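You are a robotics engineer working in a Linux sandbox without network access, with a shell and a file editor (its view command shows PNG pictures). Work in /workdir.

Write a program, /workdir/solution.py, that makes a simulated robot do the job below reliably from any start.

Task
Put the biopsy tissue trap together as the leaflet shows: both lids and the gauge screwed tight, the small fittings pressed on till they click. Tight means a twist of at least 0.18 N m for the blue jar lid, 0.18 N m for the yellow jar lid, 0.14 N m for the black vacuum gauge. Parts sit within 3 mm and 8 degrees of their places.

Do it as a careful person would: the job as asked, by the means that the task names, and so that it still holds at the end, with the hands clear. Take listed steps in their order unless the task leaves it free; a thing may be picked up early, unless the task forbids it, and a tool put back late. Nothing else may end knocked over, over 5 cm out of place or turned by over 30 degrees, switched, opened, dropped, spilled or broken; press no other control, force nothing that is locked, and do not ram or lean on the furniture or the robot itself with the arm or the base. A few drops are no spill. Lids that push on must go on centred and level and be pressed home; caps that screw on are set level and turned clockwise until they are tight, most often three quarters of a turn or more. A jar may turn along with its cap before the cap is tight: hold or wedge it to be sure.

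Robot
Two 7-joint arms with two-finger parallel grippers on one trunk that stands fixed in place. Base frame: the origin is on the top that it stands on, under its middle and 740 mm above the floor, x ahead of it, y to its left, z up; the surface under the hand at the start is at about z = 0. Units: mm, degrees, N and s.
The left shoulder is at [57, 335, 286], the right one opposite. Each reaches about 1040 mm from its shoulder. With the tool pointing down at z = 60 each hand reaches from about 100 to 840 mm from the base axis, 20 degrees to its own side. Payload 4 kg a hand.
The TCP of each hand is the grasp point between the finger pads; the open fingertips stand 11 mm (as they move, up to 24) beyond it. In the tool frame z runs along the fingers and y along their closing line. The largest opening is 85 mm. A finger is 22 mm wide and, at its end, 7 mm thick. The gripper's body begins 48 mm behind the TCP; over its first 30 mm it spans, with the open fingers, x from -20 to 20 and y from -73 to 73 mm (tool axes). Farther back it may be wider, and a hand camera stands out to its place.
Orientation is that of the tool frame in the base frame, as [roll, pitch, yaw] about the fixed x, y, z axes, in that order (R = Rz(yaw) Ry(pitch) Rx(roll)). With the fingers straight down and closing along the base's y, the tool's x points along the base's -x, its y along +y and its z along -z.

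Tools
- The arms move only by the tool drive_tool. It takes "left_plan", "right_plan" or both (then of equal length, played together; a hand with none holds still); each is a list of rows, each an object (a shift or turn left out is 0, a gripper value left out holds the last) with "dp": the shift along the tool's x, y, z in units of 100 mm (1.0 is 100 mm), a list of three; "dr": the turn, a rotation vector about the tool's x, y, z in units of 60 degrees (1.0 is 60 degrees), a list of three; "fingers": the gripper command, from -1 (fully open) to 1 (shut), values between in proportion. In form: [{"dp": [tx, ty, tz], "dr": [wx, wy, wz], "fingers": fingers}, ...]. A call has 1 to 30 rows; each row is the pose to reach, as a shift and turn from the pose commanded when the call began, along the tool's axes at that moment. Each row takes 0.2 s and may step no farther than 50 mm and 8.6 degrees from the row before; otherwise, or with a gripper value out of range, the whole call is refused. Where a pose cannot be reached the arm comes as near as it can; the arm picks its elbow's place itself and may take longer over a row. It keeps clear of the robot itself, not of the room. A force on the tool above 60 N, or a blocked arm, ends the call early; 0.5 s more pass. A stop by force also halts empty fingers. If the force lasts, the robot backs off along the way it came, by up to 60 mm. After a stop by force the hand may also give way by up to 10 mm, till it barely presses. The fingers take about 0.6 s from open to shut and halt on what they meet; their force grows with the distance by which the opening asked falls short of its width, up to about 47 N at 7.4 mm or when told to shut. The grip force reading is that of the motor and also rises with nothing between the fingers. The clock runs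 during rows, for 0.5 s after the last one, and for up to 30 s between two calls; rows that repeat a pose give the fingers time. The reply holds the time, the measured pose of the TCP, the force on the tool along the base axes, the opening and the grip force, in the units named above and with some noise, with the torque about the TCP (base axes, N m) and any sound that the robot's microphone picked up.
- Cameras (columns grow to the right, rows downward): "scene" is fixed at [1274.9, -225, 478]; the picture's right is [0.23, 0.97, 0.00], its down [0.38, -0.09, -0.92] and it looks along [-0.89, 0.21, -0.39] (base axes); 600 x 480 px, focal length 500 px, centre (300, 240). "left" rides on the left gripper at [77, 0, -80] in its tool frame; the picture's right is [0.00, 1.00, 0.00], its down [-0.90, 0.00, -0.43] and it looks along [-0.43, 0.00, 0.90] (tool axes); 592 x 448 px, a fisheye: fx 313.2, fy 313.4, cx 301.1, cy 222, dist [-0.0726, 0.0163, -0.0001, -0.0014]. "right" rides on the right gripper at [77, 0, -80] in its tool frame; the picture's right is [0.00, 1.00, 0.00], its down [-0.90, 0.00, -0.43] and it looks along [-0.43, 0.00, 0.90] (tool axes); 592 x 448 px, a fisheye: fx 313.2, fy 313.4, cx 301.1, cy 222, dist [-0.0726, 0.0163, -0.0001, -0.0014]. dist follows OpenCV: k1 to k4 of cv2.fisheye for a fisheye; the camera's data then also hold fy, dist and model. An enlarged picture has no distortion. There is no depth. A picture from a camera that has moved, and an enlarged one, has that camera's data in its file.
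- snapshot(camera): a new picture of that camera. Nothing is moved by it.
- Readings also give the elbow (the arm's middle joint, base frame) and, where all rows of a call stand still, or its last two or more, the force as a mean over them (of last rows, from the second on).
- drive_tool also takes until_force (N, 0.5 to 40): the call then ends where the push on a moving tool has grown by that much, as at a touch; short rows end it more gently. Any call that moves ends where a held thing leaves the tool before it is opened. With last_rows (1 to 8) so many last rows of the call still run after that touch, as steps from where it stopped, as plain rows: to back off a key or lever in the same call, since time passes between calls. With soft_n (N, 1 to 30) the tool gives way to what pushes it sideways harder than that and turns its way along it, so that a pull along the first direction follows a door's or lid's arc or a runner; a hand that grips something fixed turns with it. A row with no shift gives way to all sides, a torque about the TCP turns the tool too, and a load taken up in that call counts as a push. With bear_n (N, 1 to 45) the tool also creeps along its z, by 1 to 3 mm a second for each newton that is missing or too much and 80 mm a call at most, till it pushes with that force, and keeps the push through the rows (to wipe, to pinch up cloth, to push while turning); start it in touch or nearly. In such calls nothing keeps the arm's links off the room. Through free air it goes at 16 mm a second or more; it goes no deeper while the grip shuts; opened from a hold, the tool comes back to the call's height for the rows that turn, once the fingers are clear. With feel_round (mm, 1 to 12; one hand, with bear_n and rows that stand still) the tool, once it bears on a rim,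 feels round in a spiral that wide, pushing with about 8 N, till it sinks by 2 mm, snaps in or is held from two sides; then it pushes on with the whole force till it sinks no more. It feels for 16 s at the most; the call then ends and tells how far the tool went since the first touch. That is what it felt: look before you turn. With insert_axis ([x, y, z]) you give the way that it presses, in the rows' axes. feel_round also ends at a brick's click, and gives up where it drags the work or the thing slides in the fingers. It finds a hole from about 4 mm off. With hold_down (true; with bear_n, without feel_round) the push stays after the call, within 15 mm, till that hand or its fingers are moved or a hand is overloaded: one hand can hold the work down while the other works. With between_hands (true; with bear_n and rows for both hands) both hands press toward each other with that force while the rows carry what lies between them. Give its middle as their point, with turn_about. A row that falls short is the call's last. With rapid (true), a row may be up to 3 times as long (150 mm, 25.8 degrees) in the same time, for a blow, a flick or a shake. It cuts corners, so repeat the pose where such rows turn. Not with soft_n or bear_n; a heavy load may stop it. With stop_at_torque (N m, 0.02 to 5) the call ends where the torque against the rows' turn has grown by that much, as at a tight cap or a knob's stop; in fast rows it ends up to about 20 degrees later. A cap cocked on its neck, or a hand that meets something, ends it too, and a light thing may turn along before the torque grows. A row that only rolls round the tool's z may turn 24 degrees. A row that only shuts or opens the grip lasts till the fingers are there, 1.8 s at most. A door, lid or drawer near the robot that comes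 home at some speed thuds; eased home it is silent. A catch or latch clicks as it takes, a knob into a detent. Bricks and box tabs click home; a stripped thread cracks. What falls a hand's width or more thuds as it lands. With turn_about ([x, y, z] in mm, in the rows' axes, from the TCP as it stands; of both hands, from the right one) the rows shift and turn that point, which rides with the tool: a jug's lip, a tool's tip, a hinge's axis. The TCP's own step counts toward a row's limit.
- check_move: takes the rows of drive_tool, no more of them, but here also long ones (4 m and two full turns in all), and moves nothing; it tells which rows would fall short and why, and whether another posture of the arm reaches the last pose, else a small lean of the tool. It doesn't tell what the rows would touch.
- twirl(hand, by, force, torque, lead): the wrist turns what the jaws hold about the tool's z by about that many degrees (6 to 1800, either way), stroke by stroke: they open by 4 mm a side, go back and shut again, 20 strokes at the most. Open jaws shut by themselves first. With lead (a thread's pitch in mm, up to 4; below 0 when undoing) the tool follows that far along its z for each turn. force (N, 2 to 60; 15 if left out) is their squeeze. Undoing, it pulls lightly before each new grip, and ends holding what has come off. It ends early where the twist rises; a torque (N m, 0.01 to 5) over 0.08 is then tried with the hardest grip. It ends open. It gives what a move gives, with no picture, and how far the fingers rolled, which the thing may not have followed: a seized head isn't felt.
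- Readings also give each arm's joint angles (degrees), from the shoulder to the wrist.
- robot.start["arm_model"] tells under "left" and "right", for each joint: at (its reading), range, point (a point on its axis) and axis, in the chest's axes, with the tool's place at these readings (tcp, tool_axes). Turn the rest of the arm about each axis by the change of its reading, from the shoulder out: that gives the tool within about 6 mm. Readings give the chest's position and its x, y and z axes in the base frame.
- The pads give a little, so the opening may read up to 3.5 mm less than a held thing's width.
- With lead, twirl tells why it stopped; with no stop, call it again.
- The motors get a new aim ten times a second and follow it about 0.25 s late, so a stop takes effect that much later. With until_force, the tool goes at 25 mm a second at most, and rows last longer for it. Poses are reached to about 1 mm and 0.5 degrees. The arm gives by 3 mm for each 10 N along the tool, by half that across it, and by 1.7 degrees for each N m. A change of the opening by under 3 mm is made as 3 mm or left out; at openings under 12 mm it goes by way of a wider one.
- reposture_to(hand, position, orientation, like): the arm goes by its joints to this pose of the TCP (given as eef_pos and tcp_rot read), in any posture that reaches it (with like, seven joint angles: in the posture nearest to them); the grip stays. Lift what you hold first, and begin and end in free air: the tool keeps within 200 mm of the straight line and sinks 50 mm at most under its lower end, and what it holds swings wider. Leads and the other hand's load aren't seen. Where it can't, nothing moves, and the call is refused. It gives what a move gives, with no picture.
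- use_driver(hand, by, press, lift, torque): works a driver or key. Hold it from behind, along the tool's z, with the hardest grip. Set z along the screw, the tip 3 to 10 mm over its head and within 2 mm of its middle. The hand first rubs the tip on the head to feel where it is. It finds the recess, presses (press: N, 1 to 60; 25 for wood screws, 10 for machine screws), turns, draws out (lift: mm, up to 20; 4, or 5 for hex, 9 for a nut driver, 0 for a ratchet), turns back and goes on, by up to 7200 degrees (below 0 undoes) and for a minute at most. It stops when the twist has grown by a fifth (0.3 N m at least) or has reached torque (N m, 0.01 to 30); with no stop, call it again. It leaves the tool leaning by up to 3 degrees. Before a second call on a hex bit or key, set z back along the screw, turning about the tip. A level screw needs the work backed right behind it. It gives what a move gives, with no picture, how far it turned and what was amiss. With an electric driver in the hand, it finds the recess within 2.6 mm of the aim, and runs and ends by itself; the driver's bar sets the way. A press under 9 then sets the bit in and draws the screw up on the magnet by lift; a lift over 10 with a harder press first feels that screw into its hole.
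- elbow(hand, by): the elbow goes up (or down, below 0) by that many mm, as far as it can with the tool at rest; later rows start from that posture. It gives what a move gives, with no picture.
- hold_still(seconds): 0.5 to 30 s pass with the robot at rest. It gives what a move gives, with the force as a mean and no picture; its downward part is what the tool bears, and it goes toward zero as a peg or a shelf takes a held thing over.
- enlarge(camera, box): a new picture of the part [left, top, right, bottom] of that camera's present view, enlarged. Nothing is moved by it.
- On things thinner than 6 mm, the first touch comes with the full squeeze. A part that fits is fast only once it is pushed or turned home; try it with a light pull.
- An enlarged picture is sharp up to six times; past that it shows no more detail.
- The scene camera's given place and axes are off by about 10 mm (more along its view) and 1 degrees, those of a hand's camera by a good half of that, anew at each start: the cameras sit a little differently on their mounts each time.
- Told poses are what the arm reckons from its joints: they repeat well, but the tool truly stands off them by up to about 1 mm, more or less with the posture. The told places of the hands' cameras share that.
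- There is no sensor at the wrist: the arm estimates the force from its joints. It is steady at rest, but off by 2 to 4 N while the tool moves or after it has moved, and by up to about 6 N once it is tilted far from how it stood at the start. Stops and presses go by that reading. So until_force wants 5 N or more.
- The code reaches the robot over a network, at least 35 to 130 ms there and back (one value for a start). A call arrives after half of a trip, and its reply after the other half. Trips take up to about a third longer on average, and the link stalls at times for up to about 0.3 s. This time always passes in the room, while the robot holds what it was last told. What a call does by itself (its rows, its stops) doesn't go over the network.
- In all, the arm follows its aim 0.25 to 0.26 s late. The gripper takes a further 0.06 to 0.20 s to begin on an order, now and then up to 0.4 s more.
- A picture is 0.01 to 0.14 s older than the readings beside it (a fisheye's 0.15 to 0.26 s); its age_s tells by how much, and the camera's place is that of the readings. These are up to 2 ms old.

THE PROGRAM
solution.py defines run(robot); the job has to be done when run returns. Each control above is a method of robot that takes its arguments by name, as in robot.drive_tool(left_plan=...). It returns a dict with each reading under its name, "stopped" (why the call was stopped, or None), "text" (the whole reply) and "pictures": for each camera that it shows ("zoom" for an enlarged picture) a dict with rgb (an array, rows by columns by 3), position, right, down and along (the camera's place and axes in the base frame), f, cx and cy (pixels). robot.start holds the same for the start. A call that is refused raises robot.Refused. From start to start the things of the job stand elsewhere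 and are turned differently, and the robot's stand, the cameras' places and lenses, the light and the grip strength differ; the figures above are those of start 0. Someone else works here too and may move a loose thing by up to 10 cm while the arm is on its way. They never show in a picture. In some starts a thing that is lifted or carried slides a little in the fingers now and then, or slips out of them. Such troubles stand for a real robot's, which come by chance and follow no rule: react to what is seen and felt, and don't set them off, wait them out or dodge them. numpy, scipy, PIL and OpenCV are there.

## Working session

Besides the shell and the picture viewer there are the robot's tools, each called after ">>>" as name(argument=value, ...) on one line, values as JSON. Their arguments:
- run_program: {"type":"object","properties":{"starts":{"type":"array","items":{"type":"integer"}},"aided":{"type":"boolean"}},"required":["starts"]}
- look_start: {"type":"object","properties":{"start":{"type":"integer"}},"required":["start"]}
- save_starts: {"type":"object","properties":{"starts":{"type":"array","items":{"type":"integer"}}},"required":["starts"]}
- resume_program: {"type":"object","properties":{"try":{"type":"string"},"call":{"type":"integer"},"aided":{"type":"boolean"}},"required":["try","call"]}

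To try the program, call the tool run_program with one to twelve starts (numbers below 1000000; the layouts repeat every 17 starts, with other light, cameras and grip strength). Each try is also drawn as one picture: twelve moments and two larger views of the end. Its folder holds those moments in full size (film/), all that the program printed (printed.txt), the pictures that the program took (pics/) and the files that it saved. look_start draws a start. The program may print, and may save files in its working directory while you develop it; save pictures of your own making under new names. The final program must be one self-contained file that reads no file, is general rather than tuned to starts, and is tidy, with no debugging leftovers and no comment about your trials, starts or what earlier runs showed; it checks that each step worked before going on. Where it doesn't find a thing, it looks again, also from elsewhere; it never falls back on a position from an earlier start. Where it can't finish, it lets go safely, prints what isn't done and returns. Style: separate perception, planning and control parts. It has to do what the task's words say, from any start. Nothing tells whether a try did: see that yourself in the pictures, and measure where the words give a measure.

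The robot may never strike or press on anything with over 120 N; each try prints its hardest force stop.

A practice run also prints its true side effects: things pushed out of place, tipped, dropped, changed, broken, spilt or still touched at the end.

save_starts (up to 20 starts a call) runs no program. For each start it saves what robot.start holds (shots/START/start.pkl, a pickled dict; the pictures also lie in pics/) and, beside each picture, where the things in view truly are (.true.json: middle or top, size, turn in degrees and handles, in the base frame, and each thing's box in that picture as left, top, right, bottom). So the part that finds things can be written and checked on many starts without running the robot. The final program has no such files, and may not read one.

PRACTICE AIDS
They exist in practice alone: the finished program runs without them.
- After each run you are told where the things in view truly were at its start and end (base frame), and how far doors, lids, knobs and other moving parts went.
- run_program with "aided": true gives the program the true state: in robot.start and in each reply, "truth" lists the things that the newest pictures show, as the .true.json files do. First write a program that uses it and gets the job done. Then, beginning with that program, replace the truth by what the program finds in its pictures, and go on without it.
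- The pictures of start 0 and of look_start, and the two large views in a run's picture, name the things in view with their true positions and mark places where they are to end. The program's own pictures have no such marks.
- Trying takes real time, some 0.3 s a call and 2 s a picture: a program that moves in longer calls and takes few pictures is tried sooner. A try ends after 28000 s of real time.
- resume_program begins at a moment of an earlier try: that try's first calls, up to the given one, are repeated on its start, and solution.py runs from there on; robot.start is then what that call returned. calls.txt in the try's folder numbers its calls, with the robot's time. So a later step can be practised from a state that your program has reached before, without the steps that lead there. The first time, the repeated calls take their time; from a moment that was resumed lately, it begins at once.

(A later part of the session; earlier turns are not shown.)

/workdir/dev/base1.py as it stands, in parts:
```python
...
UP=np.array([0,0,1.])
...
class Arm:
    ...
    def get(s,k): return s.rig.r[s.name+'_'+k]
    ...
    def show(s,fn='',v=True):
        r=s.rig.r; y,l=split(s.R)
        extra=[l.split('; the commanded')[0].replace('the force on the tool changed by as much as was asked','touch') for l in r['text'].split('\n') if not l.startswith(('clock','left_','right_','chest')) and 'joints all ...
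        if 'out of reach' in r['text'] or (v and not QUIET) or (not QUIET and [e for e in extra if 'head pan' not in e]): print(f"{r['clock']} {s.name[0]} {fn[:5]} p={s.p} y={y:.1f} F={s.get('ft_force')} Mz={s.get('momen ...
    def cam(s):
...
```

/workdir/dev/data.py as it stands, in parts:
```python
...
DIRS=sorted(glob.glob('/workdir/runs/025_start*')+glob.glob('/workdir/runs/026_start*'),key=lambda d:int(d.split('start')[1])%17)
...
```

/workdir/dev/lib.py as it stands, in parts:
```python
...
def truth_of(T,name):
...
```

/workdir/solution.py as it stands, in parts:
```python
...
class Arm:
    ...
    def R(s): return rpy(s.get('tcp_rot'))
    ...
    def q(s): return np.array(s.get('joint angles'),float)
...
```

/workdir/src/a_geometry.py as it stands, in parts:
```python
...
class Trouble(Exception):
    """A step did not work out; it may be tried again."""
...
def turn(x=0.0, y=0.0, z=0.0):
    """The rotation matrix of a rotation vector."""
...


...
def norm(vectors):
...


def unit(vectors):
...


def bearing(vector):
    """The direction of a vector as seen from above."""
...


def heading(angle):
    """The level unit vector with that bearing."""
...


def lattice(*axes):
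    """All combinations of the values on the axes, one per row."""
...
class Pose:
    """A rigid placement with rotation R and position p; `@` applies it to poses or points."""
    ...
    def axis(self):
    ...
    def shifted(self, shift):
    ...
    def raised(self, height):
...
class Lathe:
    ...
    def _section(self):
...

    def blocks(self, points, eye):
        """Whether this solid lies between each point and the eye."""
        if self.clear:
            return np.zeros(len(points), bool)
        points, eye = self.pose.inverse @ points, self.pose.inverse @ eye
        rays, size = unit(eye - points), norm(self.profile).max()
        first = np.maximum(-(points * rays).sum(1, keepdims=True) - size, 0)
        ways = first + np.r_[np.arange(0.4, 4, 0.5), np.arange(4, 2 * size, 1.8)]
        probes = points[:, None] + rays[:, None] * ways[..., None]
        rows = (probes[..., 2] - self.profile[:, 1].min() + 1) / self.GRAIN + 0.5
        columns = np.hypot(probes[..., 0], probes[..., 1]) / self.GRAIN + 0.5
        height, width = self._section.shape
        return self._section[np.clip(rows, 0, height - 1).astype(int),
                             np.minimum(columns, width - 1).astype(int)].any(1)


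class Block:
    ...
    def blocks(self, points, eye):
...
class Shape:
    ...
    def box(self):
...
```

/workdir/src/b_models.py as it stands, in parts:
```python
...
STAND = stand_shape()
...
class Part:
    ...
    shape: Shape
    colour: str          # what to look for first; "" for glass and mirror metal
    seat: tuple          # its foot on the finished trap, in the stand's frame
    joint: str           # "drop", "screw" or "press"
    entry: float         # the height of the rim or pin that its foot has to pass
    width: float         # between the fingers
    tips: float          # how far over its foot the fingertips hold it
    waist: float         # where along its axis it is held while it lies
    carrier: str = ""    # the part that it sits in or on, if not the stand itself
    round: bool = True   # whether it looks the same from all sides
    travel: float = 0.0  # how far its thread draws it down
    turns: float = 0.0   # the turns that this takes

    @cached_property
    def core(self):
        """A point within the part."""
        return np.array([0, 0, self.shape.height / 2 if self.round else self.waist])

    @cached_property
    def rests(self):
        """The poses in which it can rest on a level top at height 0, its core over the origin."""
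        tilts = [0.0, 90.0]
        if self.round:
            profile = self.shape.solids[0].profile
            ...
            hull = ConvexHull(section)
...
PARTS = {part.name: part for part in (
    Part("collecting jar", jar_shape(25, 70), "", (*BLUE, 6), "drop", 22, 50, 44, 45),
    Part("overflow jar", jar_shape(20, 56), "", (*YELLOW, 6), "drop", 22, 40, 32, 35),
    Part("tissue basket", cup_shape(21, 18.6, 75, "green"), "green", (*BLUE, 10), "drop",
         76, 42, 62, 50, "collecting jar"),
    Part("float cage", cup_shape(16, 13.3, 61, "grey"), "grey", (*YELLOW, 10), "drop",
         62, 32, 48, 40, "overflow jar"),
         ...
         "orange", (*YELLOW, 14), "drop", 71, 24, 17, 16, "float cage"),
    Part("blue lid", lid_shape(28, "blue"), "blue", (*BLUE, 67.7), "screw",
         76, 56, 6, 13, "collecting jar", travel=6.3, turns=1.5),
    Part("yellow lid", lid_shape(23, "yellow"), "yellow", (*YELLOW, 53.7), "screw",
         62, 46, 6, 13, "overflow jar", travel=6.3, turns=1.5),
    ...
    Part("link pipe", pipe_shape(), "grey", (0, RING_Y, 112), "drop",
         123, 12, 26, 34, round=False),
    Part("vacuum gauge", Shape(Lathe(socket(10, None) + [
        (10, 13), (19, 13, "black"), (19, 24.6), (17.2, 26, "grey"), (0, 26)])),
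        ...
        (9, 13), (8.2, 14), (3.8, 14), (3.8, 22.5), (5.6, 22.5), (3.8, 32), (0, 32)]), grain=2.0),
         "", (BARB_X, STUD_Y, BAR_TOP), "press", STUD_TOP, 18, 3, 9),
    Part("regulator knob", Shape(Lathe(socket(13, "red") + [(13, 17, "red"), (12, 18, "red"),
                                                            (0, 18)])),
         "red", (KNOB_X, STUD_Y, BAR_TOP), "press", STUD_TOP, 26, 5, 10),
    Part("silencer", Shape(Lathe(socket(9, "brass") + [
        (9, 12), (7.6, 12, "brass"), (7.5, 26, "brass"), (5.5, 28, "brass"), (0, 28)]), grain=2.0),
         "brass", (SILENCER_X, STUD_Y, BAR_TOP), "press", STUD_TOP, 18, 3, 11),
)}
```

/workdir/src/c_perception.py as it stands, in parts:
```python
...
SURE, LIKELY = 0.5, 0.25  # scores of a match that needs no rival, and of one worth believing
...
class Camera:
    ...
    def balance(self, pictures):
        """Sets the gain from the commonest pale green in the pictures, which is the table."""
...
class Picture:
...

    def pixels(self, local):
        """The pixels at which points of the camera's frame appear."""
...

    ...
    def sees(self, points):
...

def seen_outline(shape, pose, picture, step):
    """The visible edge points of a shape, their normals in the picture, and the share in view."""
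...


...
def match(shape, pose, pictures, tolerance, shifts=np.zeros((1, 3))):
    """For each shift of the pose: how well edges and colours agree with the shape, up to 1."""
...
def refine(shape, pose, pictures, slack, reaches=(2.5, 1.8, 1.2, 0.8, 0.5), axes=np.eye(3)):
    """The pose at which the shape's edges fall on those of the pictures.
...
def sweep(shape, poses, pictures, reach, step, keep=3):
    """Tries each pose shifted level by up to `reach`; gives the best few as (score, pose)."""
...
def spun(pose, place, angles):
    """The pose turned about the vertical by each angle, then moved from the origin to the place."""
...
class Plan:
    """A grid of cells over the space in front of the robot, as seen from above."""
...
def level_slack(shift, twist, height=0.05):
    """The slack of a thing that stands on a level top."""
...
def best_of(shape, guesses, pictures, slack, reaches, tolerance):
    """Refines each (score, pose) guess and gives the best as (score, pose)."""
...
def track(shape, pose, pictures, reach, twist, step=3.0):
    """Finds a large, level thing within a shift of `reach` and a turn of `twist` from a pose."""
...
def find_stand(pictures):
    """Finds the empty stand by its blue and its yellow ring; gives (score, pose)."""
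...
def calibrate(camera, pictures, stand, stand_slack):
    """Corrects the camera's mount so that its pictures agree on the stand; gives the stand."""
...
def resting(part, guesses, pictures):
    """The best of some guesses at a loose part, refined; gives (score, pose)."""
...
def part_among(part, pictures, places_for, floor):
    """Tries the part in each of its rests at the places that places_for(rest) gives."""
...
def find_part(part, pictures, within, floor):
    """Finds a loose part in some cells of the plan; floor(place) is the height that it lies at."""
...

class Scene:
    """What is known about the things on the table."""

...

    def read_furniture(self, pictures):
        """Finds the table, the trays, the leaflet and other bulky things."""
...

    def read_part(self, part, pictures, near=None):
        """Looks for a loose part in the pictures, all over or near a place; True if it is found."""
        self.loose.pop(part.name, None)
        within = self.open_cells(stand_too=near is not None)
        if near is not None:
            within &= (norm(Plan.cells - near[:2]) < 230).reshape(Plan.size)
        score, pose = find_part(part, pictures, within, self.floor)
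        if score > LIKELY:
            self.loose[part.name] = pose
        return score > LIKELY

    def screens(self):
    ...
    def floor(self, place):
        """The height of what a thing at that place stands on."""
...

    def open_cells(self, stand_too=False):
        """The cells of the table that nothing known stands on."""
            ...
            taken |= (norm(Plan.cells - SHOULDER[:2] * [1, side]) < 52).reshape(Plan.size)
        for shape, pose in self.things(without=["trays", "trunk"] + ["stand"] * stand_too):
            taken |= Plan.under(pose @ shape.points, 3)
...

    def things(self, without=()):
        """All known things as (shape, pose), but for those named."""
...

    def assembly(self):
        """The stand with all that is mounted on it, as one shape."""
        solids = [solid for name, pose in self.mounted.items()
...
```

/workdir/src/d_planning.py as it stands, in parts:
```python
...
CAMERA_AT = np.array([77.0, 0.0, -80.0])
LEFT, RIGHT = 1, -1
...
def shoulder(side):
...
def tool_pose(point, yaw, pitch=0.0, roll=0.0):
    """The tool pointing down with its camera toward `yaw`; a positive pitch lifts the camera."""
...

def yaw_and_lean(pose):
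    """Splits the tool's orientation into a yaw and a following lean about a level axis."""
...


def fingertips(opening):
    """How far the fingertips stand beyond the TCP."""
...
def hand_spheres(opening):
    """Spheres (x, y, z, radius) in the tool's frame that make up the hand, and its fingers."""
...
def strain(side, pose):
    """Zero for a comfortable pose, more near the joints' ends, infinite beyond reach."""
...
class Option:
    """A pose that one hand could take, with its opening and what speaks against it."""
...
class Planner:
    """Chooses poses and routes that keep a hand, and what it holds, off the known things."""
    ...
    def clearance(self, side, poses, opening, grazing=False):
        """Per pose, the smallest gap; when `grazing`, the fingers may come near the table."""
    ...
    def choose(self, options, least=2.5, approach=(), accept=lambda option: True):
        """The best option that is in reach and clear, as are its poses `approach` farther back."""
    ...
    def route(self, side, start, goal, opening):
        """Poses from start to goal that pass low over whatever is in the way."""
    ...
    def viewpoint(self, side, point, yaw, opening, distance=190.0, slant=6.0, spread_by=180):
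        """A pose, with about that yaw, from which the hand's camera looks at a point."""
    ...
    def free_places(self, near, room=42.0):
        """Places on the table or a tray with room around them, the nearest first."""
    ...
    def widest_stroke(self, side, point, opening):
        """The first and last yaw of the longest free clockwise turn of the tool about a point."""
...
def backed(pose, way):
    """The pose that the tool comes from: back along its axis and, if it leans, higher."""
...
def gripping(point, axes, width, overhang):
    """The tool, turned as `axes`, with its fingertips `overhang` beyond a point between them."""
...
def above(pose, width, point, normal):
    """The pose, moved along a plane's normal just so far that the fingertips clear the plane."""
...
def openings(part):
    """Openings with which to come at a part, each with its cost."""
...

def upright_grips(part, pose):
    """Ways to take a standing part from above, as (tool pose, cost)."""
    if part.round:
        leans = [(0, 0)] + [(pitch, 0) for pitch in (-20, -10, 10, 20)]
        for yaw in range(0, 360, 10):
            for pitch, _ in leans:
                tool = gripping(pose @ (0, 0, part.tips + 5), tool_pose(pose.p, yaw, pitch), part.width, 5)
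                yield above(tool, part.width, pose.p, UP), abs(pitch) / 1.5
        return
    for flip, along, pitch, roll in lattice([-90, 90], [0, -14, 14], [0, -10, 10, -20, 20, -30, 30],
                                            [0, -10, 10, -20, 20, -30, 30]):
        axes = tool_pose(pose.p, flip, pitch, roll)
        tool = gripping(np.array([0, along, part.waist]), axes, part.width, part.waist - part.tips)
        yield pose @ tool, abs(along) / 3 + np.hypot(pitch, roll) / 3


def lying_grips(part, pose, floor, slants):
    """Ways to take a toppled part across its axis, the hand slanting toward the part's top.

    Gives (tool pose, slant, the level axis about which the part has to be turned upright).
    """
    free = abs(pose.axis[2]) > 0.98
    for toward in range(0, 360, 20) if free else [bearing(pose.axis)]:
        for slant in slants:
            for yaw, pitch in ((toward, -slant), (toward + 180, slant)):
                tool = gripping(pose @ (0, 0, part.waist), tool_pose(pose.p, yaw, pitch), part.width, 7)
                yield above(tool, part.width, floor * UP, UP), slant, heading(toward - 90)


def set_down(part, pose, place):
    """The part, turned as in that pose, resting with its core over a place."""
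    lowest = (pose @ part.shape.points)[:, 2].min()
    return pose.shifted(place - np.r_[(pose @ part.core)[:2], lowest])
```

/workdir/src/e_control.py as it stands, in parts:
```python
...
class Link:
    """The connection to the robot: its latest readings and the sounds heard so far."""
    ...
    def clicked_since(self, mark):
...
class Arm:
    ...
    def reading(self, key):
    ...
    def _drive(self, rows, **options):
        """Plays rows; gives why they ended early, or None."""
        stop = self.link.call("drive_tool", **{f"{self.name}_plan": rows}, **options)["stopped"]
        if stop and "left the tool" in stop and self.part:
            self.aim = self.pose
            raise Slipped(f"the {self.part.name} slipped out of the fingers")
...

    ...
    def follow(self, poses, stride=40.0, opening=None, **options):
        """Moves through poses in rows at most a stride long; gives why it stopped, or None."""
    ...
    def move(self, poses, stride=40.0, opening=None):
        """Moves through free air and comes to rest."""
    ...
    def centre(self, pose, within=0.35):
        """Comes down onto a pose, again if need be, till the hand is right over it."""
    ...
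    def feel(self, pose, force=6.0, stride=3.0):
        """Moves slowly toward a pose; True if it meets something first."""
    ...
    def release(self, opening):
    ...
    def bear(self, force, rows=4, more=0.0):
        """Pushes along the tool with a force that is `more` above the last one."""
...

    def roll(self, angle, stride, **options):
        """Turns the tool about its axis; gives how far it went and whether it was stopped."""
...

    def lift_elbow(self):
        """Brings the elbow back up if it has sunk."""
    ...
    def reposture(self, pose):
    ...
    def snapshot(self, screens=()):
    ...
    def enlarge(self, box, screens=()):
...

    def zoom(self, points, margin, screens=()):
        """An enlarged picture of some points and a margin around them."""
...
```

```bash
cd /workdir; python3 - <<'E'
import re
p='src/b_models.py'; s=open(p).read()
s=s.replace('''    carrier: str = ""    # the part that it sits in or on, if not the stand itself
''','''    carriers: tuple = () # the parts that it sits in or on, if not the stand itself
''')
for n in ("collecting jar","overflow jar","float cage","blue lid","yellow lid"):
    s=re.sub(r'(\d), "%s"(\)|, travel)'%n, r'\1, ("%s",)\2'%n, s)
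s=s.replace('123, 12, 26, 34, round=False)','123, 12, 26, 34, ("check valve", "air filter"), round=False)')
s=s.replace('''    @cached_property
    def rests(self):''','''    @cached_property
    def lowest(self):
        """The height of its foot when the fingers can bring it no farther."""
        return max(self.seat[2] + self.travel, self.entry + 1.5 - self.tips * (self.joint == "drop") - 99 * (self.joint != "drop"))

    @cached_property
    def rests(self):''') if False else s
open(p,'w').write(s)
E
grep -n 'jar",)\|cage",)\|lid",)' src/b_models.py
cat > src/f_job.py <<'E'


# ======================================================================================
# The job
# ======================================================================================

ATTEMPTS = 7
STATIONS = [(420, 400), (740, 200), (580, 150), (390, 150), (200, 170)]  # of the left camera
MORE_STATIONS = [(660, 330), (680, 50), (480, 260), (300, 300), (300, 60)]
# Bright colours are read first, so that the plain and the clear parts have few places left.
READING_ORDER = sorted(PARTS.values(), key=lambda part: (
    not part.colour, part.colour == "grey", part.name not in ("float cage", "vacuum gauge"),
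    -part.shape.radius))


class Job:
    """Mounts the parts one after the other, with one hand at work and the other one parked."""

    def __init__(self, robot):
        self.link, self.scene = Link(robot), Scene()
        self.arms = {LEFT: Arm(self.link, "left", LEFT), RIGHT: Arm(self.link, "right", RIGHT)}
        self.arm = self.arms[LEFT]  # the one at work
        self.last_seen = {}         # name: where a part that has gone missing was last

    # ---------------------------------------------------------------- moving about

    def planner(self, without=()):
        return Planner(self.scene, without, self.arm.load)

    def travel(self, goal, opening=None, without=()):
        arm = self.arm
        widest = max(arm.opening, opening or 0)
        arm.move(self.planner(without).route(arm.side, arm.aim, goal, widest), opening=opening)
        arm.lift_elbow()

    def park(self):
        self.travel(station(self.arm.side, *STATIONS[0]))

    def use(self, side):
        if side != self.arm.side:
            self.park()
            self.arm = self.arms[side]

    def view(self, point, yaw=None, opening=None, **options):
        """Takes the working hand's camera to where it looks at a point."""
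        yaw = self.arm.yaw if yaw is None else yaw
        pose = self.planner().viewpoint(self.arm.side, point, yaw, opening or self.arm.opening,
                                        **options)
        if pose is None:
            raise Trouble(f"the {self.arm.name} hand has no view of {np.round(point)}")
        self.travel(pose, opening)

    def take_stations(self):
        for arm in self.arms.values():
            arm.move([arm.aim.raised(380 - arm.aim.p[2])])
        for side, arm in self.arms.items():
            arm.reposture(station(side, *STATIONS[0]))

    # ---------------------------------------------------------------- getting an overview

    def overview(self, stations):
        """Pictures of the whole table, by the side of the hand that took them."""
        views = {}
        for side in (self.arm.side, -self.arm.side):
            self.use(side)
            views[side] = []
            for x, y in stations:
                self.travel(station(side, x, y), OPEN)
                views[side] += self.arm.panorama(self.scene.screens())
        return views

    def survey(self):
        """Finds the stand, trains both cameras on it, and then finds all the rest."""
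        views = {LEFT: [], RIGHT: []}
        for stations in (STATIONS, MORE_STATIONS):
            for side, pictures in self.overview(stations).items():
                views[side] += pictures
                self.arms[side].camera.balance(sharp(views[side]))
            score, stand = max((find_stand(sharp(pictures)) for pictures in views.values()),
                               key=lambda result: result[0])
            if score > SURE:
                break
        else:
            raise Trouble("the stand was not found")
        self.scene.stand, pictures = stand, views[LEFT] + views[RIGHT]
        for side, arm in self.arms.items():
            calibrate(arm.camera, sharp(views[side]), stand, 0.01)
        self.scene.read_furniture(pictures)
        for side in (self.arm.side, -self.arm.side):
            self.use(side)
            self.train_camera(sharp(views[side]))
        self.scene.read_furniture(pictures)
        for part in READING_ORDER:
            self.scene.read_part(part, sharp(pictures))
        if len(self.scene.loose) < len(PARTS):
            self.search_table(MORE_STATIONS)

    def train_camera(self, pictures):
        """Looks at the stand from several sides to learn how the camera sits on its hand."""
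        middle = self.scene.stand @ (0, 0, 15)
        ahead = bearing(middle - shoulder(self.arm.side))
        for twist, distance in ((110, 240), (55, 330), (0, 240), (-55, 330), (-110, 240)):
            self.view(middle, ahead + twist, distance=distance, slant=14, spread_by=40)
            pictures.append(self.arm.zoom(self.scene.stand @ STAND.points, 25, self.scene.screens()))
        self.scene.stand = calibrate(self.arm.camera, pictures, self.scene.stand, 20)

    def search_table(self, stations):
        """Looks all over the table for the parts whose place is not known."""
        pictures = sharp(sum(self.overview(stations).values(), []))
        for part in READING_ORDER:
            if part.name not in self.scene.loose and part.name not in self.scene.mounted:
                self.scene.read_part(part, pictures)

    def search(self, part):
        """Looks for a missing part around its last place and, failing that, all over."""
        near = self.last_seen.get(part.name)
        if near is not None:
            pictures = []
            for twist in (50, -50):
                ahead = bearing(near - shoulder(self.arm.side))
                self.view(near * [1, 1, 0], ahead + twist, OPEN, distance=370, slant=14)
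                pictures += sharp(self.arm.panorama(self.scene.screens()))
            self.scene.read_part(part, pictures, near)
        for stations in (STATIONS, MORE_STATIONS):
            if part.name not in self.scene.loose:
                self.search_table(stations)
        if part.name not in self.scene.loose:
            raise Trouble(f"the {part.name} was not found")

    # ---------------------------------------------------------------- fetching a part

    def missing(self, part, near):
        """Notes that a part is not where it was thought to be; gives the trouble to raise."""
        self.scene.loose.pop(part.name, None)
        self.scene.mounted.pop(part.name, None)
        self.last_seen[part.name] = near
        return Trouble(f"the {part.name} is not in its place")

    def look_at(self, part, anew):
        """Corrects a loose part's pose from where the hand is; `anew` tries all of its rests."""
        pose = self.scene.loose[part.name]
        picture = self.arm.zoom(pose @ part.shape.points, 22, self.scene.screens())
        picture.screens += self.scene.neighbours(part.name)
        if not self.scene.check_part(part, [picture], anew):
            raise self.missing(part, pose.p)

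    def fetch(self, part):
        """Takes a part upright into a hand; one that has toppled is stood up first."""
        for _ in range(4):
            if part.name not in self.scene.loose:
                self.search(part)
            grip = plan_pick(self.scene, part, self.arm.side)
            self.use(grip.side)
            self.view(self.scene.loose[part.name] @ part.core, yaw_and_lean(grip.pose)[0],
                      grip.opening)
            self.look_at(part, anew=True)
            self.scene.check_neighbours(self.arm.snapshot(self.scene.screens()), part.name)
            grip = plan_pick(self.scene, part, self.arm.side)
            self.use(grip.side)
            self.take(part, grip)
            if grip.then is None:
                return
            self.put_down(grip.then)
        raise Trouble(f"the {part.name} does not stay upright")

    def take(self, part, grip):
        arm, before = self.arm, self.scene.loose[part.name]
        rise = hover_height(part, before, grip)
        self.travel(backed(grip.pose, rise), grip.opening)
        self.look_at(part, anew=False)
        pose = self.scene.loose[part.name]
        tool = grip.pose.shifted((pose @ part.core) - (before @ part.core))
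        arm.move([backed(tool, rise)])
        if arm.feel(tool, 10, 5.0):
            raise Trouble(f"the fingers met something on their way to the {part.name}")
        arm.centre(tool, 0.8)
        arm.grip(part)
        arm.part, arm.held = part, between_fingers(part, arm.pose.inverse @ pose)
        del self.scene.loose[part.name]
        self.last_seen[part.name] = pose.p
        arm.move([arm.aim.raised(25)], 12)

    def put_down(self, rest):
        """Sets the held part down in a free place, tilted as in `rest`."""
        arm, part = self.arm, self.arm.part
        option = plan_put_down(self.scene, part, arm.side, arm.held, rest, arm.pose.p)
        if option is None:
            raise Trouble(f"there is no room to put the {part.name} down")
        self.travel(option.pose.raised(30))
        self.measure_hold(arm.zoom(arm.pose @ arm.load, 12))
        pose = set_down(part, option.then, np.r_[(option.then @ part.core)[:2],
                                                self.scene.floor(option.then.p)])
        tool = pose @ arm.held.inverse
        arm.move([tool.raised(5)], 12)
        arm.feel(tool.raised(-1.5), 6, 2.0)
        self.scene.loose[part.name] = pose
        arm.release(option.opening)
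        arm.move([backed(arm.aim, hover_height(part, pose, option))], 15)

    # ---------------------------------------------------------------- mounting it

    def measure_hold(self, picture):
        """Corrects the pose of the held part in the hand, and screens it off in the picture."""
        arm = self.arm
        score, pose = find_held(arm.part, arm.pose, arm.held, picture)
        if score > LIKELY:
            arm.held = arm.pose.inverse @ pose
        picture.screens.append((arm.part.shape, arm.pose @ arm.held))

    def locate_trap(self, pictures):
        """Corrects the pose of the stand; if it has been moved, it is looked for."""
        if self.scene.check_stand(pictures):
            return
        self.view(self.scene.stand.p, distance=370, slant=14)
        self.scene.find_stand_again([self.arm.snapshot(self.scene.screens())])
        raise Trouble("the stand is not in its place")

    def mount(self, part):
        """Sets the held part onto its place and lets go of it."""
        arm = self.arm
        option = plan_seat(self.scene, part, arm.side, arm.held)
        if option is None:
            self.put_down(part.rests[0])
            raise Trouble(f"the {part.name} can't be mounted from this grip")
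        spin = (self.scene.stand.inverse @ option.then).R
        for attempt in range(3):
            self.travel(plan_lookout(self.scene, part, arm.held, option))
            mouth = self.scene.stand @ (*part.seat[:2], part.entry)
            close = arm.zoom(np.vstack([arm.pose @ arm.load, mouth]), 30, self.scene.screens())
            wide = arm.snapshot(self.scene.screens())
            self.measure_hold(close)
            wide.screens.append(close.screens[-1])
            self.locate_trap([close, wide])
            seat = self.scene.seat_for(part, spin, [close])
            if self.insert(part, seat, feel_round=attempt > 0):
                self.scene.mounted[part.name] = self.scene.stand.inverse @ seat.raised(part.travel)
                arm.release(option.opening)
                arm.move([arm.aim.raised(hover_height(part, arm.aim, option, seat))], 20)
                return
        self.put_down(part.rests[0])
        raise Trouble(f"the {part.name} did not go onto its place")

    def insert(self, part, seat, feel_round):
        """Lowers the held part toward its seat; True if it has gone past the rim or pin."""
        arm = self.arm

        def tool(height):
            return seat.raised(height - part.seat[2]) @ arm.held.inverse

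        def height():
            return (arm.pose @ arm.held).p[2] - seat.p[2] + part.seat[2]

        self.travel(tool(part.entry + 14), without=coaxial(part))
        arm.centre(tool(part.entry + 3))
        engaged = max(part.entry - 4, part.lowest + 1.4)
        arm.feel(tool(part.lowest - 1.5), 7)
        if height() > engaged and feel_round:
            arm.feel_round(10, 4)
        if height() > engaged:
            arm.move([arm.aim.raised(part.entry + 8 - height())], 10)
            return False
        if height() > part.lowest + 2.5:
            arm.feel(arm.aim.raised(part.lowest - height()), 12)
        return True

    def inspect(self, part, travel=0.0):
        """Looks whether a part sits in its place, at most `travel` above it; gives its pose."""
        pose = self.scene.stand @ self.scene.mounted[part.name]
        self.view(pose @ (0, 0, part.shape.height), distance=170)
        close = self.arm.zoom(pose @ part.shape.points, 35, self.scene.screens())
        self.locate_trap([close, self.arm.snapshot(self.scene.screens())])
        score, pose = self.scene.find_mounted(part, [close])
        if score < LIKELY:
            raise self.missing(part, self.scene.stand @ part.seat)
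        miss = self.scene.stand.inverse @ pose.p - part.seat
        if norm(miss[:2]) > 2.5 or miss[2] > travel + 2.5 or pose.tilt > 5:
            del self.scene.mounted[part.name]
            self.scene.loose[part.name] = pose
            raise Trouble(f"the {part.name} sits askew")
        self.scene.mounted[part.name] = self.scene.stand.inverse @ pose
        return pose

    # ---------------------------------------------------------------- fastening it

    def press_home(self, part, pose, mark):
        """Pushes a fitting with the shut fingertips till it has clicked since that mark."""
        if self.link.clicked_since(mark):
            return
        arm, top = self.arm, pose @ (0, 0, part.shape.height)
        tool = plan_push(self.scene, part, arm.side, top, arm.yaw)
        self.travel(tool.raised(25), 0)
        arm.centre(tool.raised(5), 0.6)
        if not arm.feel(tool.raised(-5), 6, 2.0):
            raise self.missing(part, top)
        for force in (15, 25, 35, 45):
            if not self.link.clicked_since(mark):
                arm.bear(force, more=10)
        if not self.link.clicked_since(mark):
            arm.feel(arm.aim.raised(-20), 40, 2.0)
        arm.move([Pose(tool.R, arm.aim.p).raised(25)], 12)
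        if not self.link.clicked_since(mark):
            raise Trouble(f"the {part.name} has not clicked")

    def stroke(self, part, point, first, angle, push, stride, **options):
        """Grips a cap at a yaw, turns it clockwise under a push and lets go of it again."""
        arm = self.arm
        arm.move(arc(arm.side, arm.aim, tool_pose(point, first))[1:])
        arm.grip(part)
        arm.bear(push, 5)
        went, stopped = arm.roll(angle, stride, bear_n=push, **options)
        sunk = point[2] - arm.pose.p[2]
        arm.bear(2)
        arm.release(part.width + CAP_PLAY)
        return went, stopped, sunk

    def screw_tight(self, part, pose):
        arm = self.arm
        point = pose @ (0, 0, part.tips - fingertips(part.width) * -1)
        first, last = self.planner([part.name]).widest_stroke(arm.side, point, part.width + CAP_PLAY)
        reach, whole = min(first - last, 270), 360 * part.turns
        if reach < 25:
            raise Trouble(f"there is no room to turn the {part.name}")
        self.travel(tool_pose(point, first).raised(part.shape.height + 5), part.width + CAP_PLAY)
        arm.move([tool_pose(point, first)], 12)
        lowest = point - (pose.p - self.scene.stand @ part.seat) * UP
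        turned = whole * (1 - np.clip((point - lowest)[2] / part.travel, 0, 1)) * 0
        if part.carriers:
            # The jar would turn along; bearing down on the lid wedges it against the stand.
            while turned < whole - 5:
                height = lowest + UP * part.travel * (1 - turned / whole)
                turned += self.stroke(part, height, first, min(reach, whole - turned), 24, 15)[0]
            for _ in range(3):
                self.stroke(part, lowest, first, min(reach, 45), 42, 8)
        else:
            stops = 0
            while stops < 2 and turned < 1.6 * whole:
                height = lowest + UP * part.travel * max(1 - turned / whole, 0)
                went, stopped, _ = self.stroke(part, height, first, reach, 10, 8, stop_at_torque=0.4)
                turned, stops = turned + went, (stops + 1) * (stopped and went < 20)
            if stops < 2:
                raise Trouble(f"the {part.name} does not get tight")
        arm.move([arm.aim.raised(part.shape.height + 10)], 15)
        self.scene.mounted[part.name] = self.scene.mounted[part.name].raised(lowest[2] - point[2])

    # ---------------------------------------------------------------- the whole job

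    def complete(self, part):
        """Mounts and fastens a part, trying again after trouble; True if that has worked."""
        mark = len(self.link.sounds)
        for _ in range(ATTEMPTS):
            try:
                if part.name not in self.scene.mounted:
                    if self.arm.part is None:
                        self.fetch(part)
                    mark = len(self.link.sounds)
                    self.mount(part)
                pose = self.inspect(part, part.travel)
                if part.joint == "press":
                    self.press_home(part, pose, mark)
                if part.joint == "screw":
                    self.screw_tight(part, pose)
                    self.inspect(part)
                return True
            except Trouble as trouble:
                print(f"Trying again: {trouble}.")
                self.recover(trouble)
        return False

    def recover(self, trouble):
        """Brings the working hand back into free air after trouble."""
        arm = self.arm
        if isinstance(trouble, Slipped):
            self.missing(arm.part, (arm.pose @ arm.held).p)
            arm.part = arm.held = None
        if arm.part is None and arm.reading("finger_force") > 10 and arm.opening > 3:
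            arm.release(min(arm.opening + 12, OPEN))
        arm.aim = arm.pose
        if arm.pose.p[2] < 200:
            arm.follow([backed(arm.aim, 40), backed(arm.aim, 40).raised(160 - arm.pose.p[2])], 20)

    def run(self):
        """Does the job; gives the names of the parts that are left undone."""
        undone = list(PARTS)
        try:
            self.take_stations()
            self.survey()
            for part in PARTS.values():
                if all(name not in undone for name in part.needs) and self.complete(part):
                    undone.remove(part.name)
                if self.arm.part:
                    self.put_down(self.arm.part.rests[0])
            self.park()
        except Trouble as trouble:
            print(f"Giving up: {trouble}.")
        return undone


def run(robot):
    undone = Job(robot).run()
    print(f"Not done: {', '.join(undone)}." if undone else "The trap is put together.")
E
```

```text
133:         76, 42, 62, 50, ("collecting jar",)),
135:         62, 32, 48, 40, ("overflow jar",)),
138:         "orange", (*YELLOW, 14), "drop", 71, 24, 17, 16, ("float cage",)),
140:         76, 56, 6, 13, ("collecting jar",), travel=6.3, turns=1.5),
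142:         62, 46, 6, 13, ("overflow jar",), travel=6.3, turns=1.5),
145:         "purple", (*BLUE, 90), "press", 99, 18, 7, 12, ("blue lid",)),
149:         "grey", (*YELLOW, 76), "press", 85, 36, 12, 20, ("yellow lid",)),
```

```bash
cd /workdir; python3 - <<'E'
import re
def sub(p,a,b,n=1):
    s=open(p).read(); assert a in s,(p,a); open(p,'w').write(s.replace(a,b,n))
p='src/a_geometry.py'
sub(p,'''        if self.clear:
            return np.zeros(len(points), bool)
        points, eye = self.pose.inverse @ points, self.pose.inverse @ eye
        rays, size = unit(eye - points), norm(self.profile).max()
        first =''','''        points, eye = self.pose.inverse @ points, self.pose.inverse @ eye
        rays, size = unit(eye - points), norm(self.profile).max()
        hidden = (norm(np.cross(points, rays)) < size) & (not self.clear)
        points, rays = points[hidden], rays[hidden]
        first =''')
sub(p,'''        return self._section[np.clip(rows, 0, height - 1).astype(int),
                             np.minimum(columns, width - 1).astype(int)].any(1)''','''        hidden[hidden] = self._section[np.clip(rows, 0, height - 1).astype(int),
                                       np.minimum(columns, width - 1).astype(int)].any(1)
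        return hidden''')
s=open(p).read()
a=s.index('    @cached_property\n    def box('); b=s.index('    def blocks(self, points, eye):\n        return np.any')
open(p,'w').write(s[:a]+s[b:])

p='src/b_models.py'
sub(p,'''    travel: float = 0.0  # how far its thread draws it down
    turns: float = 0.0   # the turns that this takes
''','''    travel: float = 0.0  # how far it sinks as it is screwed or pressed home
    turns: float = 0.0   # the turns of its thread

    @cached_property
    def lowest(self):
        """The height of its foot where the fingers let go of it."""
        if self.joint == "drop":
            return max(self.seat[2], self.entry + 1.5 - self.tips)
        return self.seat[2] + self.travel
''')
sub(p,'18, 7, 12, ("blue lid",)),','18, 7, 12, ("blue lid",), travel=1.0),')
sub(p,'36, 12, 20, ("yellow lid",)),','36, 12, 20, ("yellow lid",), travel=1.0),')
sub(p,'STUD_TOP, 18, 3, 9),','STUD_TOP, 18, 3, 9, travel=1.0),')
sub(p,'STUD_TOP, 26, 5, 10),','STUD_TOP, 26, 5, 10, travel=1.0),')
sub(p,'STUD_TOP, 18, 3, 11),','STUD_TOP, 18, 3, 11, travel=1.0),')

p='src/c_perception.py'
sub(p,'''    def pixels(self, local):''','''    def behind(self, screens):
        """The same picture with more things in the way."""
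        picture = copy(self)
        picture.screens = self.screens + list(screens)
        return picture

    def pixels(self, local):''')
sub(p,'''def seen_outline(''','''def sharp(pictures):
    """The enlarged ones among some pictures."""
    return [picture for picture in pictures if picture.bend is None]


def seen_outline(''')
sub(p,'''class Scene:
''','''def find_held(part, tool, held, picture):
    """Finds a part in the fingers, where it may have slid or swung; gives (score, pose)."""
    def fitted(guess, slack):
        pose = refine(part.shape, guess, [picture], slack, axes=tool.R)
        return match(part.shape, pose, [picture], 0.4)[0], pose

    shifts, guesses = lattice(np.arange(-9, 10, 1.5), [0], np.arange(-3, 13, 1.5)) @ tool.R.T, []
    pads = tool @ (0, 0, 12)
    for swing in range(-24, 25, 6):
        pose = (tool @ held).turned(turn(*swing * tool.R[:, 1]), pads)
        scores = match(part.shape, pose, [picture], 1.0, shifts)
        guesses.append((scores.max(), pose.shifted(shifts[scores.argmax()])))
    firm = fitted(tool @ held, [1.2, 0.4, 0.7, 0.3, 1.0, 0.01 if part.round else 0.5])
    slid = max((fitted(guess, [3, 0.4, 3, 0.5, 5, 0.01 if part.round else 0.5])
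                for _, guess in sorted(guesses, key=lambda entry: -entry[0])[:3]),
               key=lambda result: result[0])
    return slid if slid[0] > firm[0] + 0.05 else firm


class Scene:
''')
sub(p,'''    def read_part(self, part, pictures, near=None):
        """Looks for a loose part in the pictures, all over or near a place; True if it is found."""
        self.loose.pop(part.name, None)
        within = self.open_cells(stand_too=near is not None)
        if near is not None:
            within &= (norm(Plan.cells - near[:2]) < 230).reshape(Plan.size)
        score, pose = find_part(part, pictures, within, self.floor)
        if score > LIKELY:
            self.loose[part.name] = pose
        return score > LIKELY
''','''    def read_part(self, part, pictures, near=None, least=LIKELY):
        """Looks for a loose part in the pictures, all over or near a place."""
        within = self.open_cells([part.name] + ["stand"] * (near is not None))
        if near is not None:
            within &= (norm(Plan.cells - near[:2]) < 230).reshape(Plan.size)
        score, pose = find_part(part, pictures, within, self.floor)
        if score > least:
            self.loose[part.name] = pose

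    def check_part(self, part, picture, anew):
        """Corrects a loose part's pose, trying all its rests if `anew`; False if it is gone."""
        pose, views = self.loose[part.name], [picture.behind(self.things([part.name, "trays"]))]
        results = [resting(part, sweep(part.shape, [pose], views, 8, 2.0), views)]
        if anew and (results[0][0] < 0.7 or pose.tilt > 20):
            results.append(part_among(part, views, lambda _: [pose @ part.core], self.floor))
        score, pose = max(results, key=lambda result: result[0])
        if score > LIKELY:
            self.loose[part.name] = pose
        return score > LIKELY

    def check_around(self, place, picture):
        """Looks anew for those loose parts around a place that the picture shows to be gone."""
        for name, pose in list(self.loose.items()):
            shape, view = PARTS[name].shape, picture.behind(self.things([name, "trays"]))
            if (norm(pose.p - place) < 200 and view.sees(pose @ shape.points[::9]).mean() > 0.9
                    and sweep(shape, [pose], [view], 6, 2.0)[0][0] < 0.6 * LIKELY):
                self.read_part(PARTS[name], [picture], pose.p, SURE)

    def check_stand(self, pictures, reach=6.0):
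        """Corrects the stand's pose by up to about `reach`; False if it is not there."""
        views = [picture.behind(self.things(["stand", "trays"])) for picture in pictures]
        guess = track(STAND, self.stand, views, reach, 30, 5.0)[1] if reach > 10 else self.stand
        score, pose = best_of(STAND, sweep(STAND, [guess], views, 6, 2.0), views,
                              level_slack(3, 1.5, 1.0), (3, 2, 1.2, 0.8, 0.5), 1.0)
        if score > LIKELY:
            self.stand = pose
        return score > LIKELY

    def find_mounted(self, part, picture):
        """Finds a part that was put onto the trap, even if it perches; gives (score, pose)."""
        pose, views = self.stand @ self.mounted[part.name], [picture.behind(self.things([part.name]))]
        reaches, twist = (3, 2, 1.2, 0.8, 0.5), 0.01 if part.round else 1.0
        seated = best_of(part.shape, [(0, pose)], views, [0.7, 0.7, 2, 1, 1, twist], reaches, 0.7)
        perches = [pose.raised(rise) for rise in np.linspace(0, part.entry - part.seat[2], 3)]
        perched = best_of(part.shape, sweep(part.shape, perches, views, 8, 2.0, 2), views,
                          [4, 4, 4, 8, 8, 5 * twist], reaches, 0.7)
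        return perched if perched[0] > seated[0] + 0.15 else seated

    def seat_for(self, part, spin, picture):
        """The pose that a part is to take, lined up with its carriers as the picture shows them."""
        seat, tops = self.stand @ Pose(spin, part.seat), []
        for name in part.carriers:
            shape, view = PARTS[name].shape, picture.behind(self.things([name]))
            pose = refine(shape, self.stand @ self.mounted[name], [view],
                          [0.6, 0.6, 0.3, 0.3, 0.3, 0.01], (1.5, 1.0, 0.7, 0.5))
            tops.append(pose @ (0, 0, shape.height))
        if len(tops) == 2:
            twist = bearing(self.stand.R.T @ (tops[1] - tops[0]))
            seat = seat.turned(turn(z=twist), seat.p)
        return seat.shifted((np.mean(tops or [seat.p], axis=0) - seat.p) * [1, 1, 0])
''')
sub(p,'def open_cells(self, stand_too=False):','def open_cells(self, without=()):')
sub(p,'''self.things(without=["trays", "trunk"] + ["stand"] * stand_too)''','''self.things(["trays", "trunk", *without])''')
s=open(p).read(); a=s.index('\n    def assembly(self):'); open(p,'w').write(s[:a])

p='src/d_planning.py'
sub(p,'''def yaw_and_lean(''','''def station(side, x, y):
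    """The pose from which a hand's camera looks down on a place; y counts toward its own side."""
    axes = tool_pose((0, 0, 0), 0, 10)
    return axes.shifted(np.array([x, side * y, 470.0]) - axes @ CAMERA_AT)


def yaw_and_lean(''')
s=open(p).read(); a=s.index('def upright_grips(')
open(p,'w').write(s[:a]+'''def upright_grips(part, pose):
    """Ways to take a standing part from above, as (tool pose, cost, None)."""
    if part.round:
        for yaw, pitch in lattice(np.arange(0, 360, 10), [0, -10, 10, -20, 20]):
            axes = tool_pose(pose.p, yaw, pitch)
            tool = gripping(pose @ (0, 0, part.tips + 5), axes, part.width, 5)
            yield above(tool, part.width, pose.p, UP), abs(pitch) / 1.5, None
        return
    leans = [0, -10, 10, -20, 20, -30, 30]
    for flip, along, pitch, roll in lattice([-90, 90], [0, -14, 14], leans, leans):
        axes = tool_pose(pose.p, flip, pitch, roll)
        tool = gripping(np.array([0, along, part.waist]), axes, part.width, part.waist - part.tips)
        yield pose @ tool, abs(along) / 3 + np.hypot(pitch, roll) / 3, None


def lying_grips(part, pose, floor):
    """Ways to take a toppled part across its axis, the hand slanting toward the part's top.

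    Gives (tool pose, cost, the tilt in which to put the part down): as near upright as one move
    can bring it or, at a high cost, as it lies now but with more room around it.
    """
    rights = pose.tilt - min(rest.tilt for rest in part.rests if pose.tilt - rest.tilt < 105)
    for toward in range(0, 360, 20) if abs(pose.axis[2]) > 0.98 else [bearing(pose.axis)]:
        righted = pose.turned(turn(*rights * heading(toward - 90)), pose.p)
        for slant, flipped in lattice(np.arange(-24, 61, 3), [0, 1]):
            axes = tool_pose(pose.p, toward + 180 * flipped, slant if flipped else -slant)
            tool = gripping(pose @ (0, 0, part.waist), axes, part.width, 7)
            tool = above(tool, part.width, floor * UP, UP)
            if slant % 12 == 0:
                yield tool, 30 + abs(slant) / 6, pose
            if 0 <= slant and rights - slant < 60:
                if righted.tilt < 20:
                    tool = above(tool, part.width, pose.p, pose.axis)
                yield tool, max(slant, rights - slant) / 8, righted


def hover_height(part, pose, tool):
    """How far the tool has to back off for its fingertips to be well above a part."""
    lowest = min((tool @ (side, 0, fingertips(part.width)))[2] for side in (-11, 11))
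    rise = (pose @ part.shape.points)[:, 2].max() + 14 - lowest
    return max(rise / unit(UP - tool.axis)[2], 25.0)


def coaxial(part):
    """The names of the things right under a part on the trap, which the fingers come close to."""
    stacked = [name for name, other in PARTS.items() if other.seat[:2] == part.seat[:2]]
    return ["stand", *stacked, *part.carriers]


def plan_pick(scene, part, side_at_work):
    """How to take a loose part so that it can then be mounted, or else be put down better."""
    pose = scene.loose[part.name]
    grips = (upright_grips(part, pose) if pose.tilt < 20
             else lying_grips(part, pose, scene.floor(pose @ part.core)))
    options = [Option(side, tool, opening, cost + extra + (side != side_at_work), then)
               for tool, cost, then in grips for side in (LEFT, RIGHT)
               for opening, extra in openings(part)]

    def useful(option):
        held = option.pose.inverse @ pose
        if option.then is None:
            return plan_seat(scene, part, option.side, held) is not None
        return plan_put_down(scene, part, option.side, held, option.then) is not None

    best = Planner(scene, [part.name]).choose(options, approach=(12, 28, 50), accept=useful)
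    if best is None:
        raise Trouble(f"there is no way to take the {part.name}")
    return best


def plan_put_down(scene, part, side, held, rest):
    """How to set a held part down, tilted as `rest` is, in a free place not far from there."""
    planner, tried = Planner(scene, [part.name]), []
    near = 0.7 * rest.p + 0.3 * (shoulder(side) + 430 * heading(-15 * side))
    for place in planner.free_places(near):
        if len(tried) < 8 and all(norm(place - other) > 70 for other in tried):
            tried.append(place)
            poses = [set_down(part, pose, place) for pose in spun(rest, place, range(0, 360, 20))]
            options = [Option(side, pose @ held.inverse, openings(part)[0][0], 0.0, pose)
                       for pose in poses]
            best = planner.choose(options, approach=(20, 50))
            if best and strain(side, best.pose) < 4:
                return best
    return None


def plan_seat(scene, part, side, held):
    """How to hold a part where it is let go of on the trap; None if there is no way."""
    poses = [scene.stand @ Pose(turn(z=spin), (*part.seat[:2], part.lowest))
             for spin in (range(0, 360, 10) if part.round else (90, 270))]
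    options = [Option(side, pose @ held.inverse, opening, cost, pose)
               for pose in poses for opening, cost in openings(part)]
    return Planner(scene, coaxial(part)).choose(options, approach=(20, 45))


def plan_lookout(scene, part, held, option):
    """A pose a little short of an option, from which the camera sees past the held part."""
    load, lift = held @ part.shape.points, part.entry - part.lowest
    planner = Planner(scene, load=load)
    mouth = option.then.raised(lift) @ part.shape.points[part.shape.points[:, 2] < 1.5][::5]
    in_the_way = np.vstack([load, hand_spheres(part.width)[1][:, :3]])
    best = []
    for rise, back, aside in lattice([28, 42, 60, 85], [0, 15, 30, 45, 60], [0, -25, 25]):
        tool = option.pose.raised(lift + rise).shifted(option.pose.R @ [-back, aside, 0] * [1, 1, 0])
        rays = unit(tool.inverse @ mouth - CAMERA_AT)
        hidden = (norm(np.cross((in_the_way - CAMERA_AT)[:, None], rays)).min(0) < 3).mean()
        tight = max(10 - planner.clearance(option.side, [tool], part.width)[0], 0)
        best.append((rise + back + 1.5 * abs(aside) + 150 * hidden + 40 * tight, tool))
    return min(best, key=lambda entry: entry[0])[1]


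def plan_push(scene, part, side, top, yaw):
    """The pose, with about that yaw, in which the shut fingertips touch the top of a fitting."""
    options = [Option(side, tool_pose(top + fingertips(0) * UP, yaw + twist), 0, abs(twist) / 60)
               for twist in range(-180, 180, 10)]
    best = Planner(scene, coaxial(part)).choose(options, approach=(20, 45))
    if best is None:
        raise Trouble(f"there is no room to press the {part.name}")
    return best.pose


def set_down(part, pose, place):
    """The part, turned as in that pose, resting with its core over a place."""
    lowest = (pose @ part.shape.points)[:, 2].min()
    return pose.shifted(place - np.r_[(pose @ part.core)[:2], lowest])
''')

p='src/e_control.py'
sub(p,'''        if stop and "left the tool" in stop and self.part:
''','''        if self.part and ("left the tool" in (stop or "") or self.opening < self.part.width - 6):
''')
sub(p,'''    def roll(self''','''    def feel_round(self, force, radius):
        """Pushes straight down and feels round for the hole or the pin under the held part."""
        self._drive([{}] * 3, bear_n=force, feel_round=radius,
                    insert_axis=(self.pose.R.T @ -UP).tolist())
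        self.bear(2)

    def roll(self''')
sub(p,'''    def zoom(self''','''    def panorama(self, screens=()):
        """A picture, and the two halves of its free part enlarged."""
        halves = [self.enlarge([left, 30, left + 230, 260], screens) for left in (70, 300)]
        return [self.snapshot(screens)] + halves

    def zoom(self''')

p='src/f_job.py'
sub(p,'''    def travel(self, goal, opening=None, without=()):''','''    def travel(self, goal, opening=None):''')
sub(p,'self.planner(without).route','self.planner().route')
sub(p,'''        picture.screens += self.scene.neighbours(part.name)
        if not self.scene.check_part(part, [picture], anew):''','''        if not self.scene.check_part(part, picture, anew):''')
sub(p,'''self.scene.check_neighbours(self.arm.snapshot(self.scene.screens()), part.name)''','''self.scene.check_around(self.scene.loose[part.name].p,
                                    self.arm.snapshot(self.scene.screens()))''')
sub(p,'hover_height(part, before, grip)','hover_height(part, before, grip.pose)')
sub(p,'''        arm.part, arm.held = part, between_fingers(part, arm.pose.inverse @ pose)
''','''        held = arm.pose.inverse @ pose
        arm.part, arm.held = part, held.shifted((held @ part.core) * [0, -1, 0])
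''')
sub(p,'''arm.held, rest, arm.pose.p)''','''arm.held, rest)''')
sub(p,'''        pose = set_down(part, option.then, np.r_[(option.then @ part.core)[:2],
                                                self.scene.floor(option.then.p)])
        tool = pose @ arm.held.inverse
''','''        tool = option.then @ arm.held.inverse
''')
sub(p,'''        self.scene.loose[part.name] = pose
        arm.release(option.opening)
        arm.move([backed(arm.aim, hover_height(part, pose, option))], 15)''','''        self.scene.loose[part.name] = option.then
        arm.release(option.opening)
        arm.move([backed(arm.aim, hover_height(part, option.then, tool))], 15)''')
sub(p,'''        self.scene.find_stand_again([self.arm.snapshot(self.scene.screens())])''','''        self.scene.check_stand([self.arm.snapshot(self.scene.screens())], reach=120)''')
sub(p,'self.put_down(part.rests[0])','self.put_down(Pose(p=arm.pose.p))',2)
sub(p,'seat_for(part, spin, [close])','seat_for(part, spin, close)')
sub(p,'hover_height(part, arm.aim, option, seat)','hover_height(part, option.then, option.pose)')
sub(p,'self.travel(tool(part.entry + 14), without=coaxial(part))','self.travel(tool(part.entry + 14))')
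sub(p,'max(part.entry - 4, part.lowest + 1.4)','max(part.entry - 3, part.lowest + 3.5)')
sub(p,'find_mounted(part, [close])','find_mounted(part, close)')
sub(p,'''            arm.feel(arm.aim.raised(-20), 40, 2.0)
        arm.move([Pose(tool.R, arm.aim.p).raised(25)], 12)''','''            arm.feel(arm.aim.raised(-8), 11, 1.0)
        arm.follow([arm.aim.raised(45)], 15)''')
s=open(p).read(); a=s.index('    def stroke(self'); b=s.index('    # ---------------------------------------------------------------- the whole job')
s=s[:a]+'''    def stroke(self, part, start, angle, push, stride, **options):
        """Grips a cap, turns it clockwise under a push, lets go and turns the hand back."""
        arm = self.arm
        arm.move([start])
        arm.grip(part)
        arm.bear(push, 5)
        went, stopped = arm.roll(angle, stride, bear_n=push, **options)
        arm.bear(2)
        arm.release(part.width + CAP_PLAY)
        arm.roll(-went, 22)
        return went, stopped

    def screw_tight(self, part, pose):
        """Turns a lid or the gauge to the end of its thread."""
        arm, opening, whole = self.arm, part.width + CAP_PLAY, 360 * part.turns
        sunk = ((self.scene.stand @ part.seat) - pose.p) * UP
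        point = pose @ (0, 0, part.tips + fingertips(part.width)) + sunk
        first, last = self.planner(coaxial(part)).widest_stroke(arm.side, point - 4 * UP, opening)
        reach, turned = min(first - last, 270), 0.0
        if reach < 25:
            raise Trouble(f"there is no room to turn the {part.name}")

        def start():
            return tool_pose(point, first).raised(part.travel * max(1 - turned / whole, 0))

        self.travel(start().raised(part.shape.height + 8), opening)
        arm.move([start()], 12)
        if part.carriers:
            # The jar would turn along; bearing down on the lid wedges it against the stand.
            while turned < whole - 5:
                turned += self.stroke(part, start(), min(reach, whole - turned), 24, 15)[0]
            for _ in range(3):
                self.stroke(part, start(), min(reach, 45), 42, 8)
        else:
            stalls = 0
            while stalls < 2:
                if turned > 1.6 * whole:
                    raise Trouble(f"the {part.name} does not get tight")
                free = whole - 50 - turned
                angle, stride = (free, 9) if free > 20 and not stalls else (80, 3)
                went, stopped = self.stroke(part, start(), min(reach, angle), 10, stride,
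                                            stop_at_torque=0.4)
                turned, stalls = turned + went, (stalls + 1) * (stopped and went < 12)
        arm.move([arm.aim.raised(part.shape.height + 10)], 15)
        self.scene.mounted[part.name] = self.scene.mounted[part.name].shifted(sunk)

'''+s[b:]
s=s.replace('ATTEMPTS = 7\n','ATTEMPTS = 7\nCAP_PLAY = 12.0  # how much wider than a cap the fingers open between two strokes\n')
s=s.replace('''                if all(name not in undone for name in part.needs) and self.complete(part):
                    undone.remove(part.name)
                if self.arm.part:
                    self.put_down(self.arm.part.rests[0])
            self.park()''','''                if not self.complete(part):
                    break
                undone.remove(part.name)
            if self.arm.part:
                self.put_down(Pose(p=self.arm.pose.p))
            self.park()''')
open(p,'w').write(s)
E
cat > build.sh <<'E'
#!/bin/sh
# build.sh [debug]
cd /workdir; cat src/[a-y]_*.py > solution.py
[ -n "$1" ] && cat src/z_$1.py >> solution.py
python3 -m py_compile solution.py && wc -l solution.py
E
chmod +x build.sh; ./build.sh
cat > /tmp/t5.py <<'E'
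import sys; sys.path.insert(0,'/workdir/dev')
from lib import *
for d in DIRS[int(sys.argv[1])::2]:
    D,P,S,cams=survey(d); T=D['T']; tiles=sharp(P); t0=time.time()
    sc=Scene(); sc.stand=S; sc.read_furniture(P); t1=time.time(); out=[]
    for part in READING_ORDER:
        sc.read_part(part,tiles); t=truth_of(T,part.name); pose=sc.loose.get(part.name)
        if pose is None: out.append(part.name+' NONE'); continue
        e=norm(pose@[0,0,part.shape.height/2]-t['centre'])
        if e>3.5 or abs(pose.tilt-t['tilt'])>8: out.append(f"{part.name} BAD(e{e:.0f} t{pose.tilt:.0f}/{t['tilt']})")
    pickle.dump(sc,open(f"/tmp/scene{D['start']}.pkl",'wb')) if 0 else None
    pickle.dump(dict(table=sc.table,heap=sc.heap,trays=[(t.R,t.p) for t in sc.trays],stand=(S.R,S.p),leaflet=(sc.leaflet.R,sc.leaflet.p),loose={n:(q.R,q.p) for n,q in sc.loose.items()}),open(f"/tmp/scene{D['start']}.pkl",'wb'))
    print(D['start'],len(sc.trays),sc.heap.sum(),*out,f"{t1-t0:.0f}+{time.time()-t1:.0f}s",flush=True)
E
export OMP_NUM_THREADS=1; (python3 /tmp/t5.py 0 & python3 /tmp/t5.py 1; wait) 2>&1 | tail -30
```

```text
1975 solution.py
0 2 282 10+25s
18 2 31 10+36s
2 2 2358 10+34s
20 2 431 10+33s
21 2 121 10+33s
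22 2 245 11+53s
23 2 140 10+43s
24 2 106 10+39s
25 2 31 10+33s
26 2 109 10+23s
27 2 193 10+37s
28 2 0 9+30s
29 2 91 10+34s
30 2 64 10+27s
31 2 235 link pipe BAD(e4 t1/3) 10+41s
```

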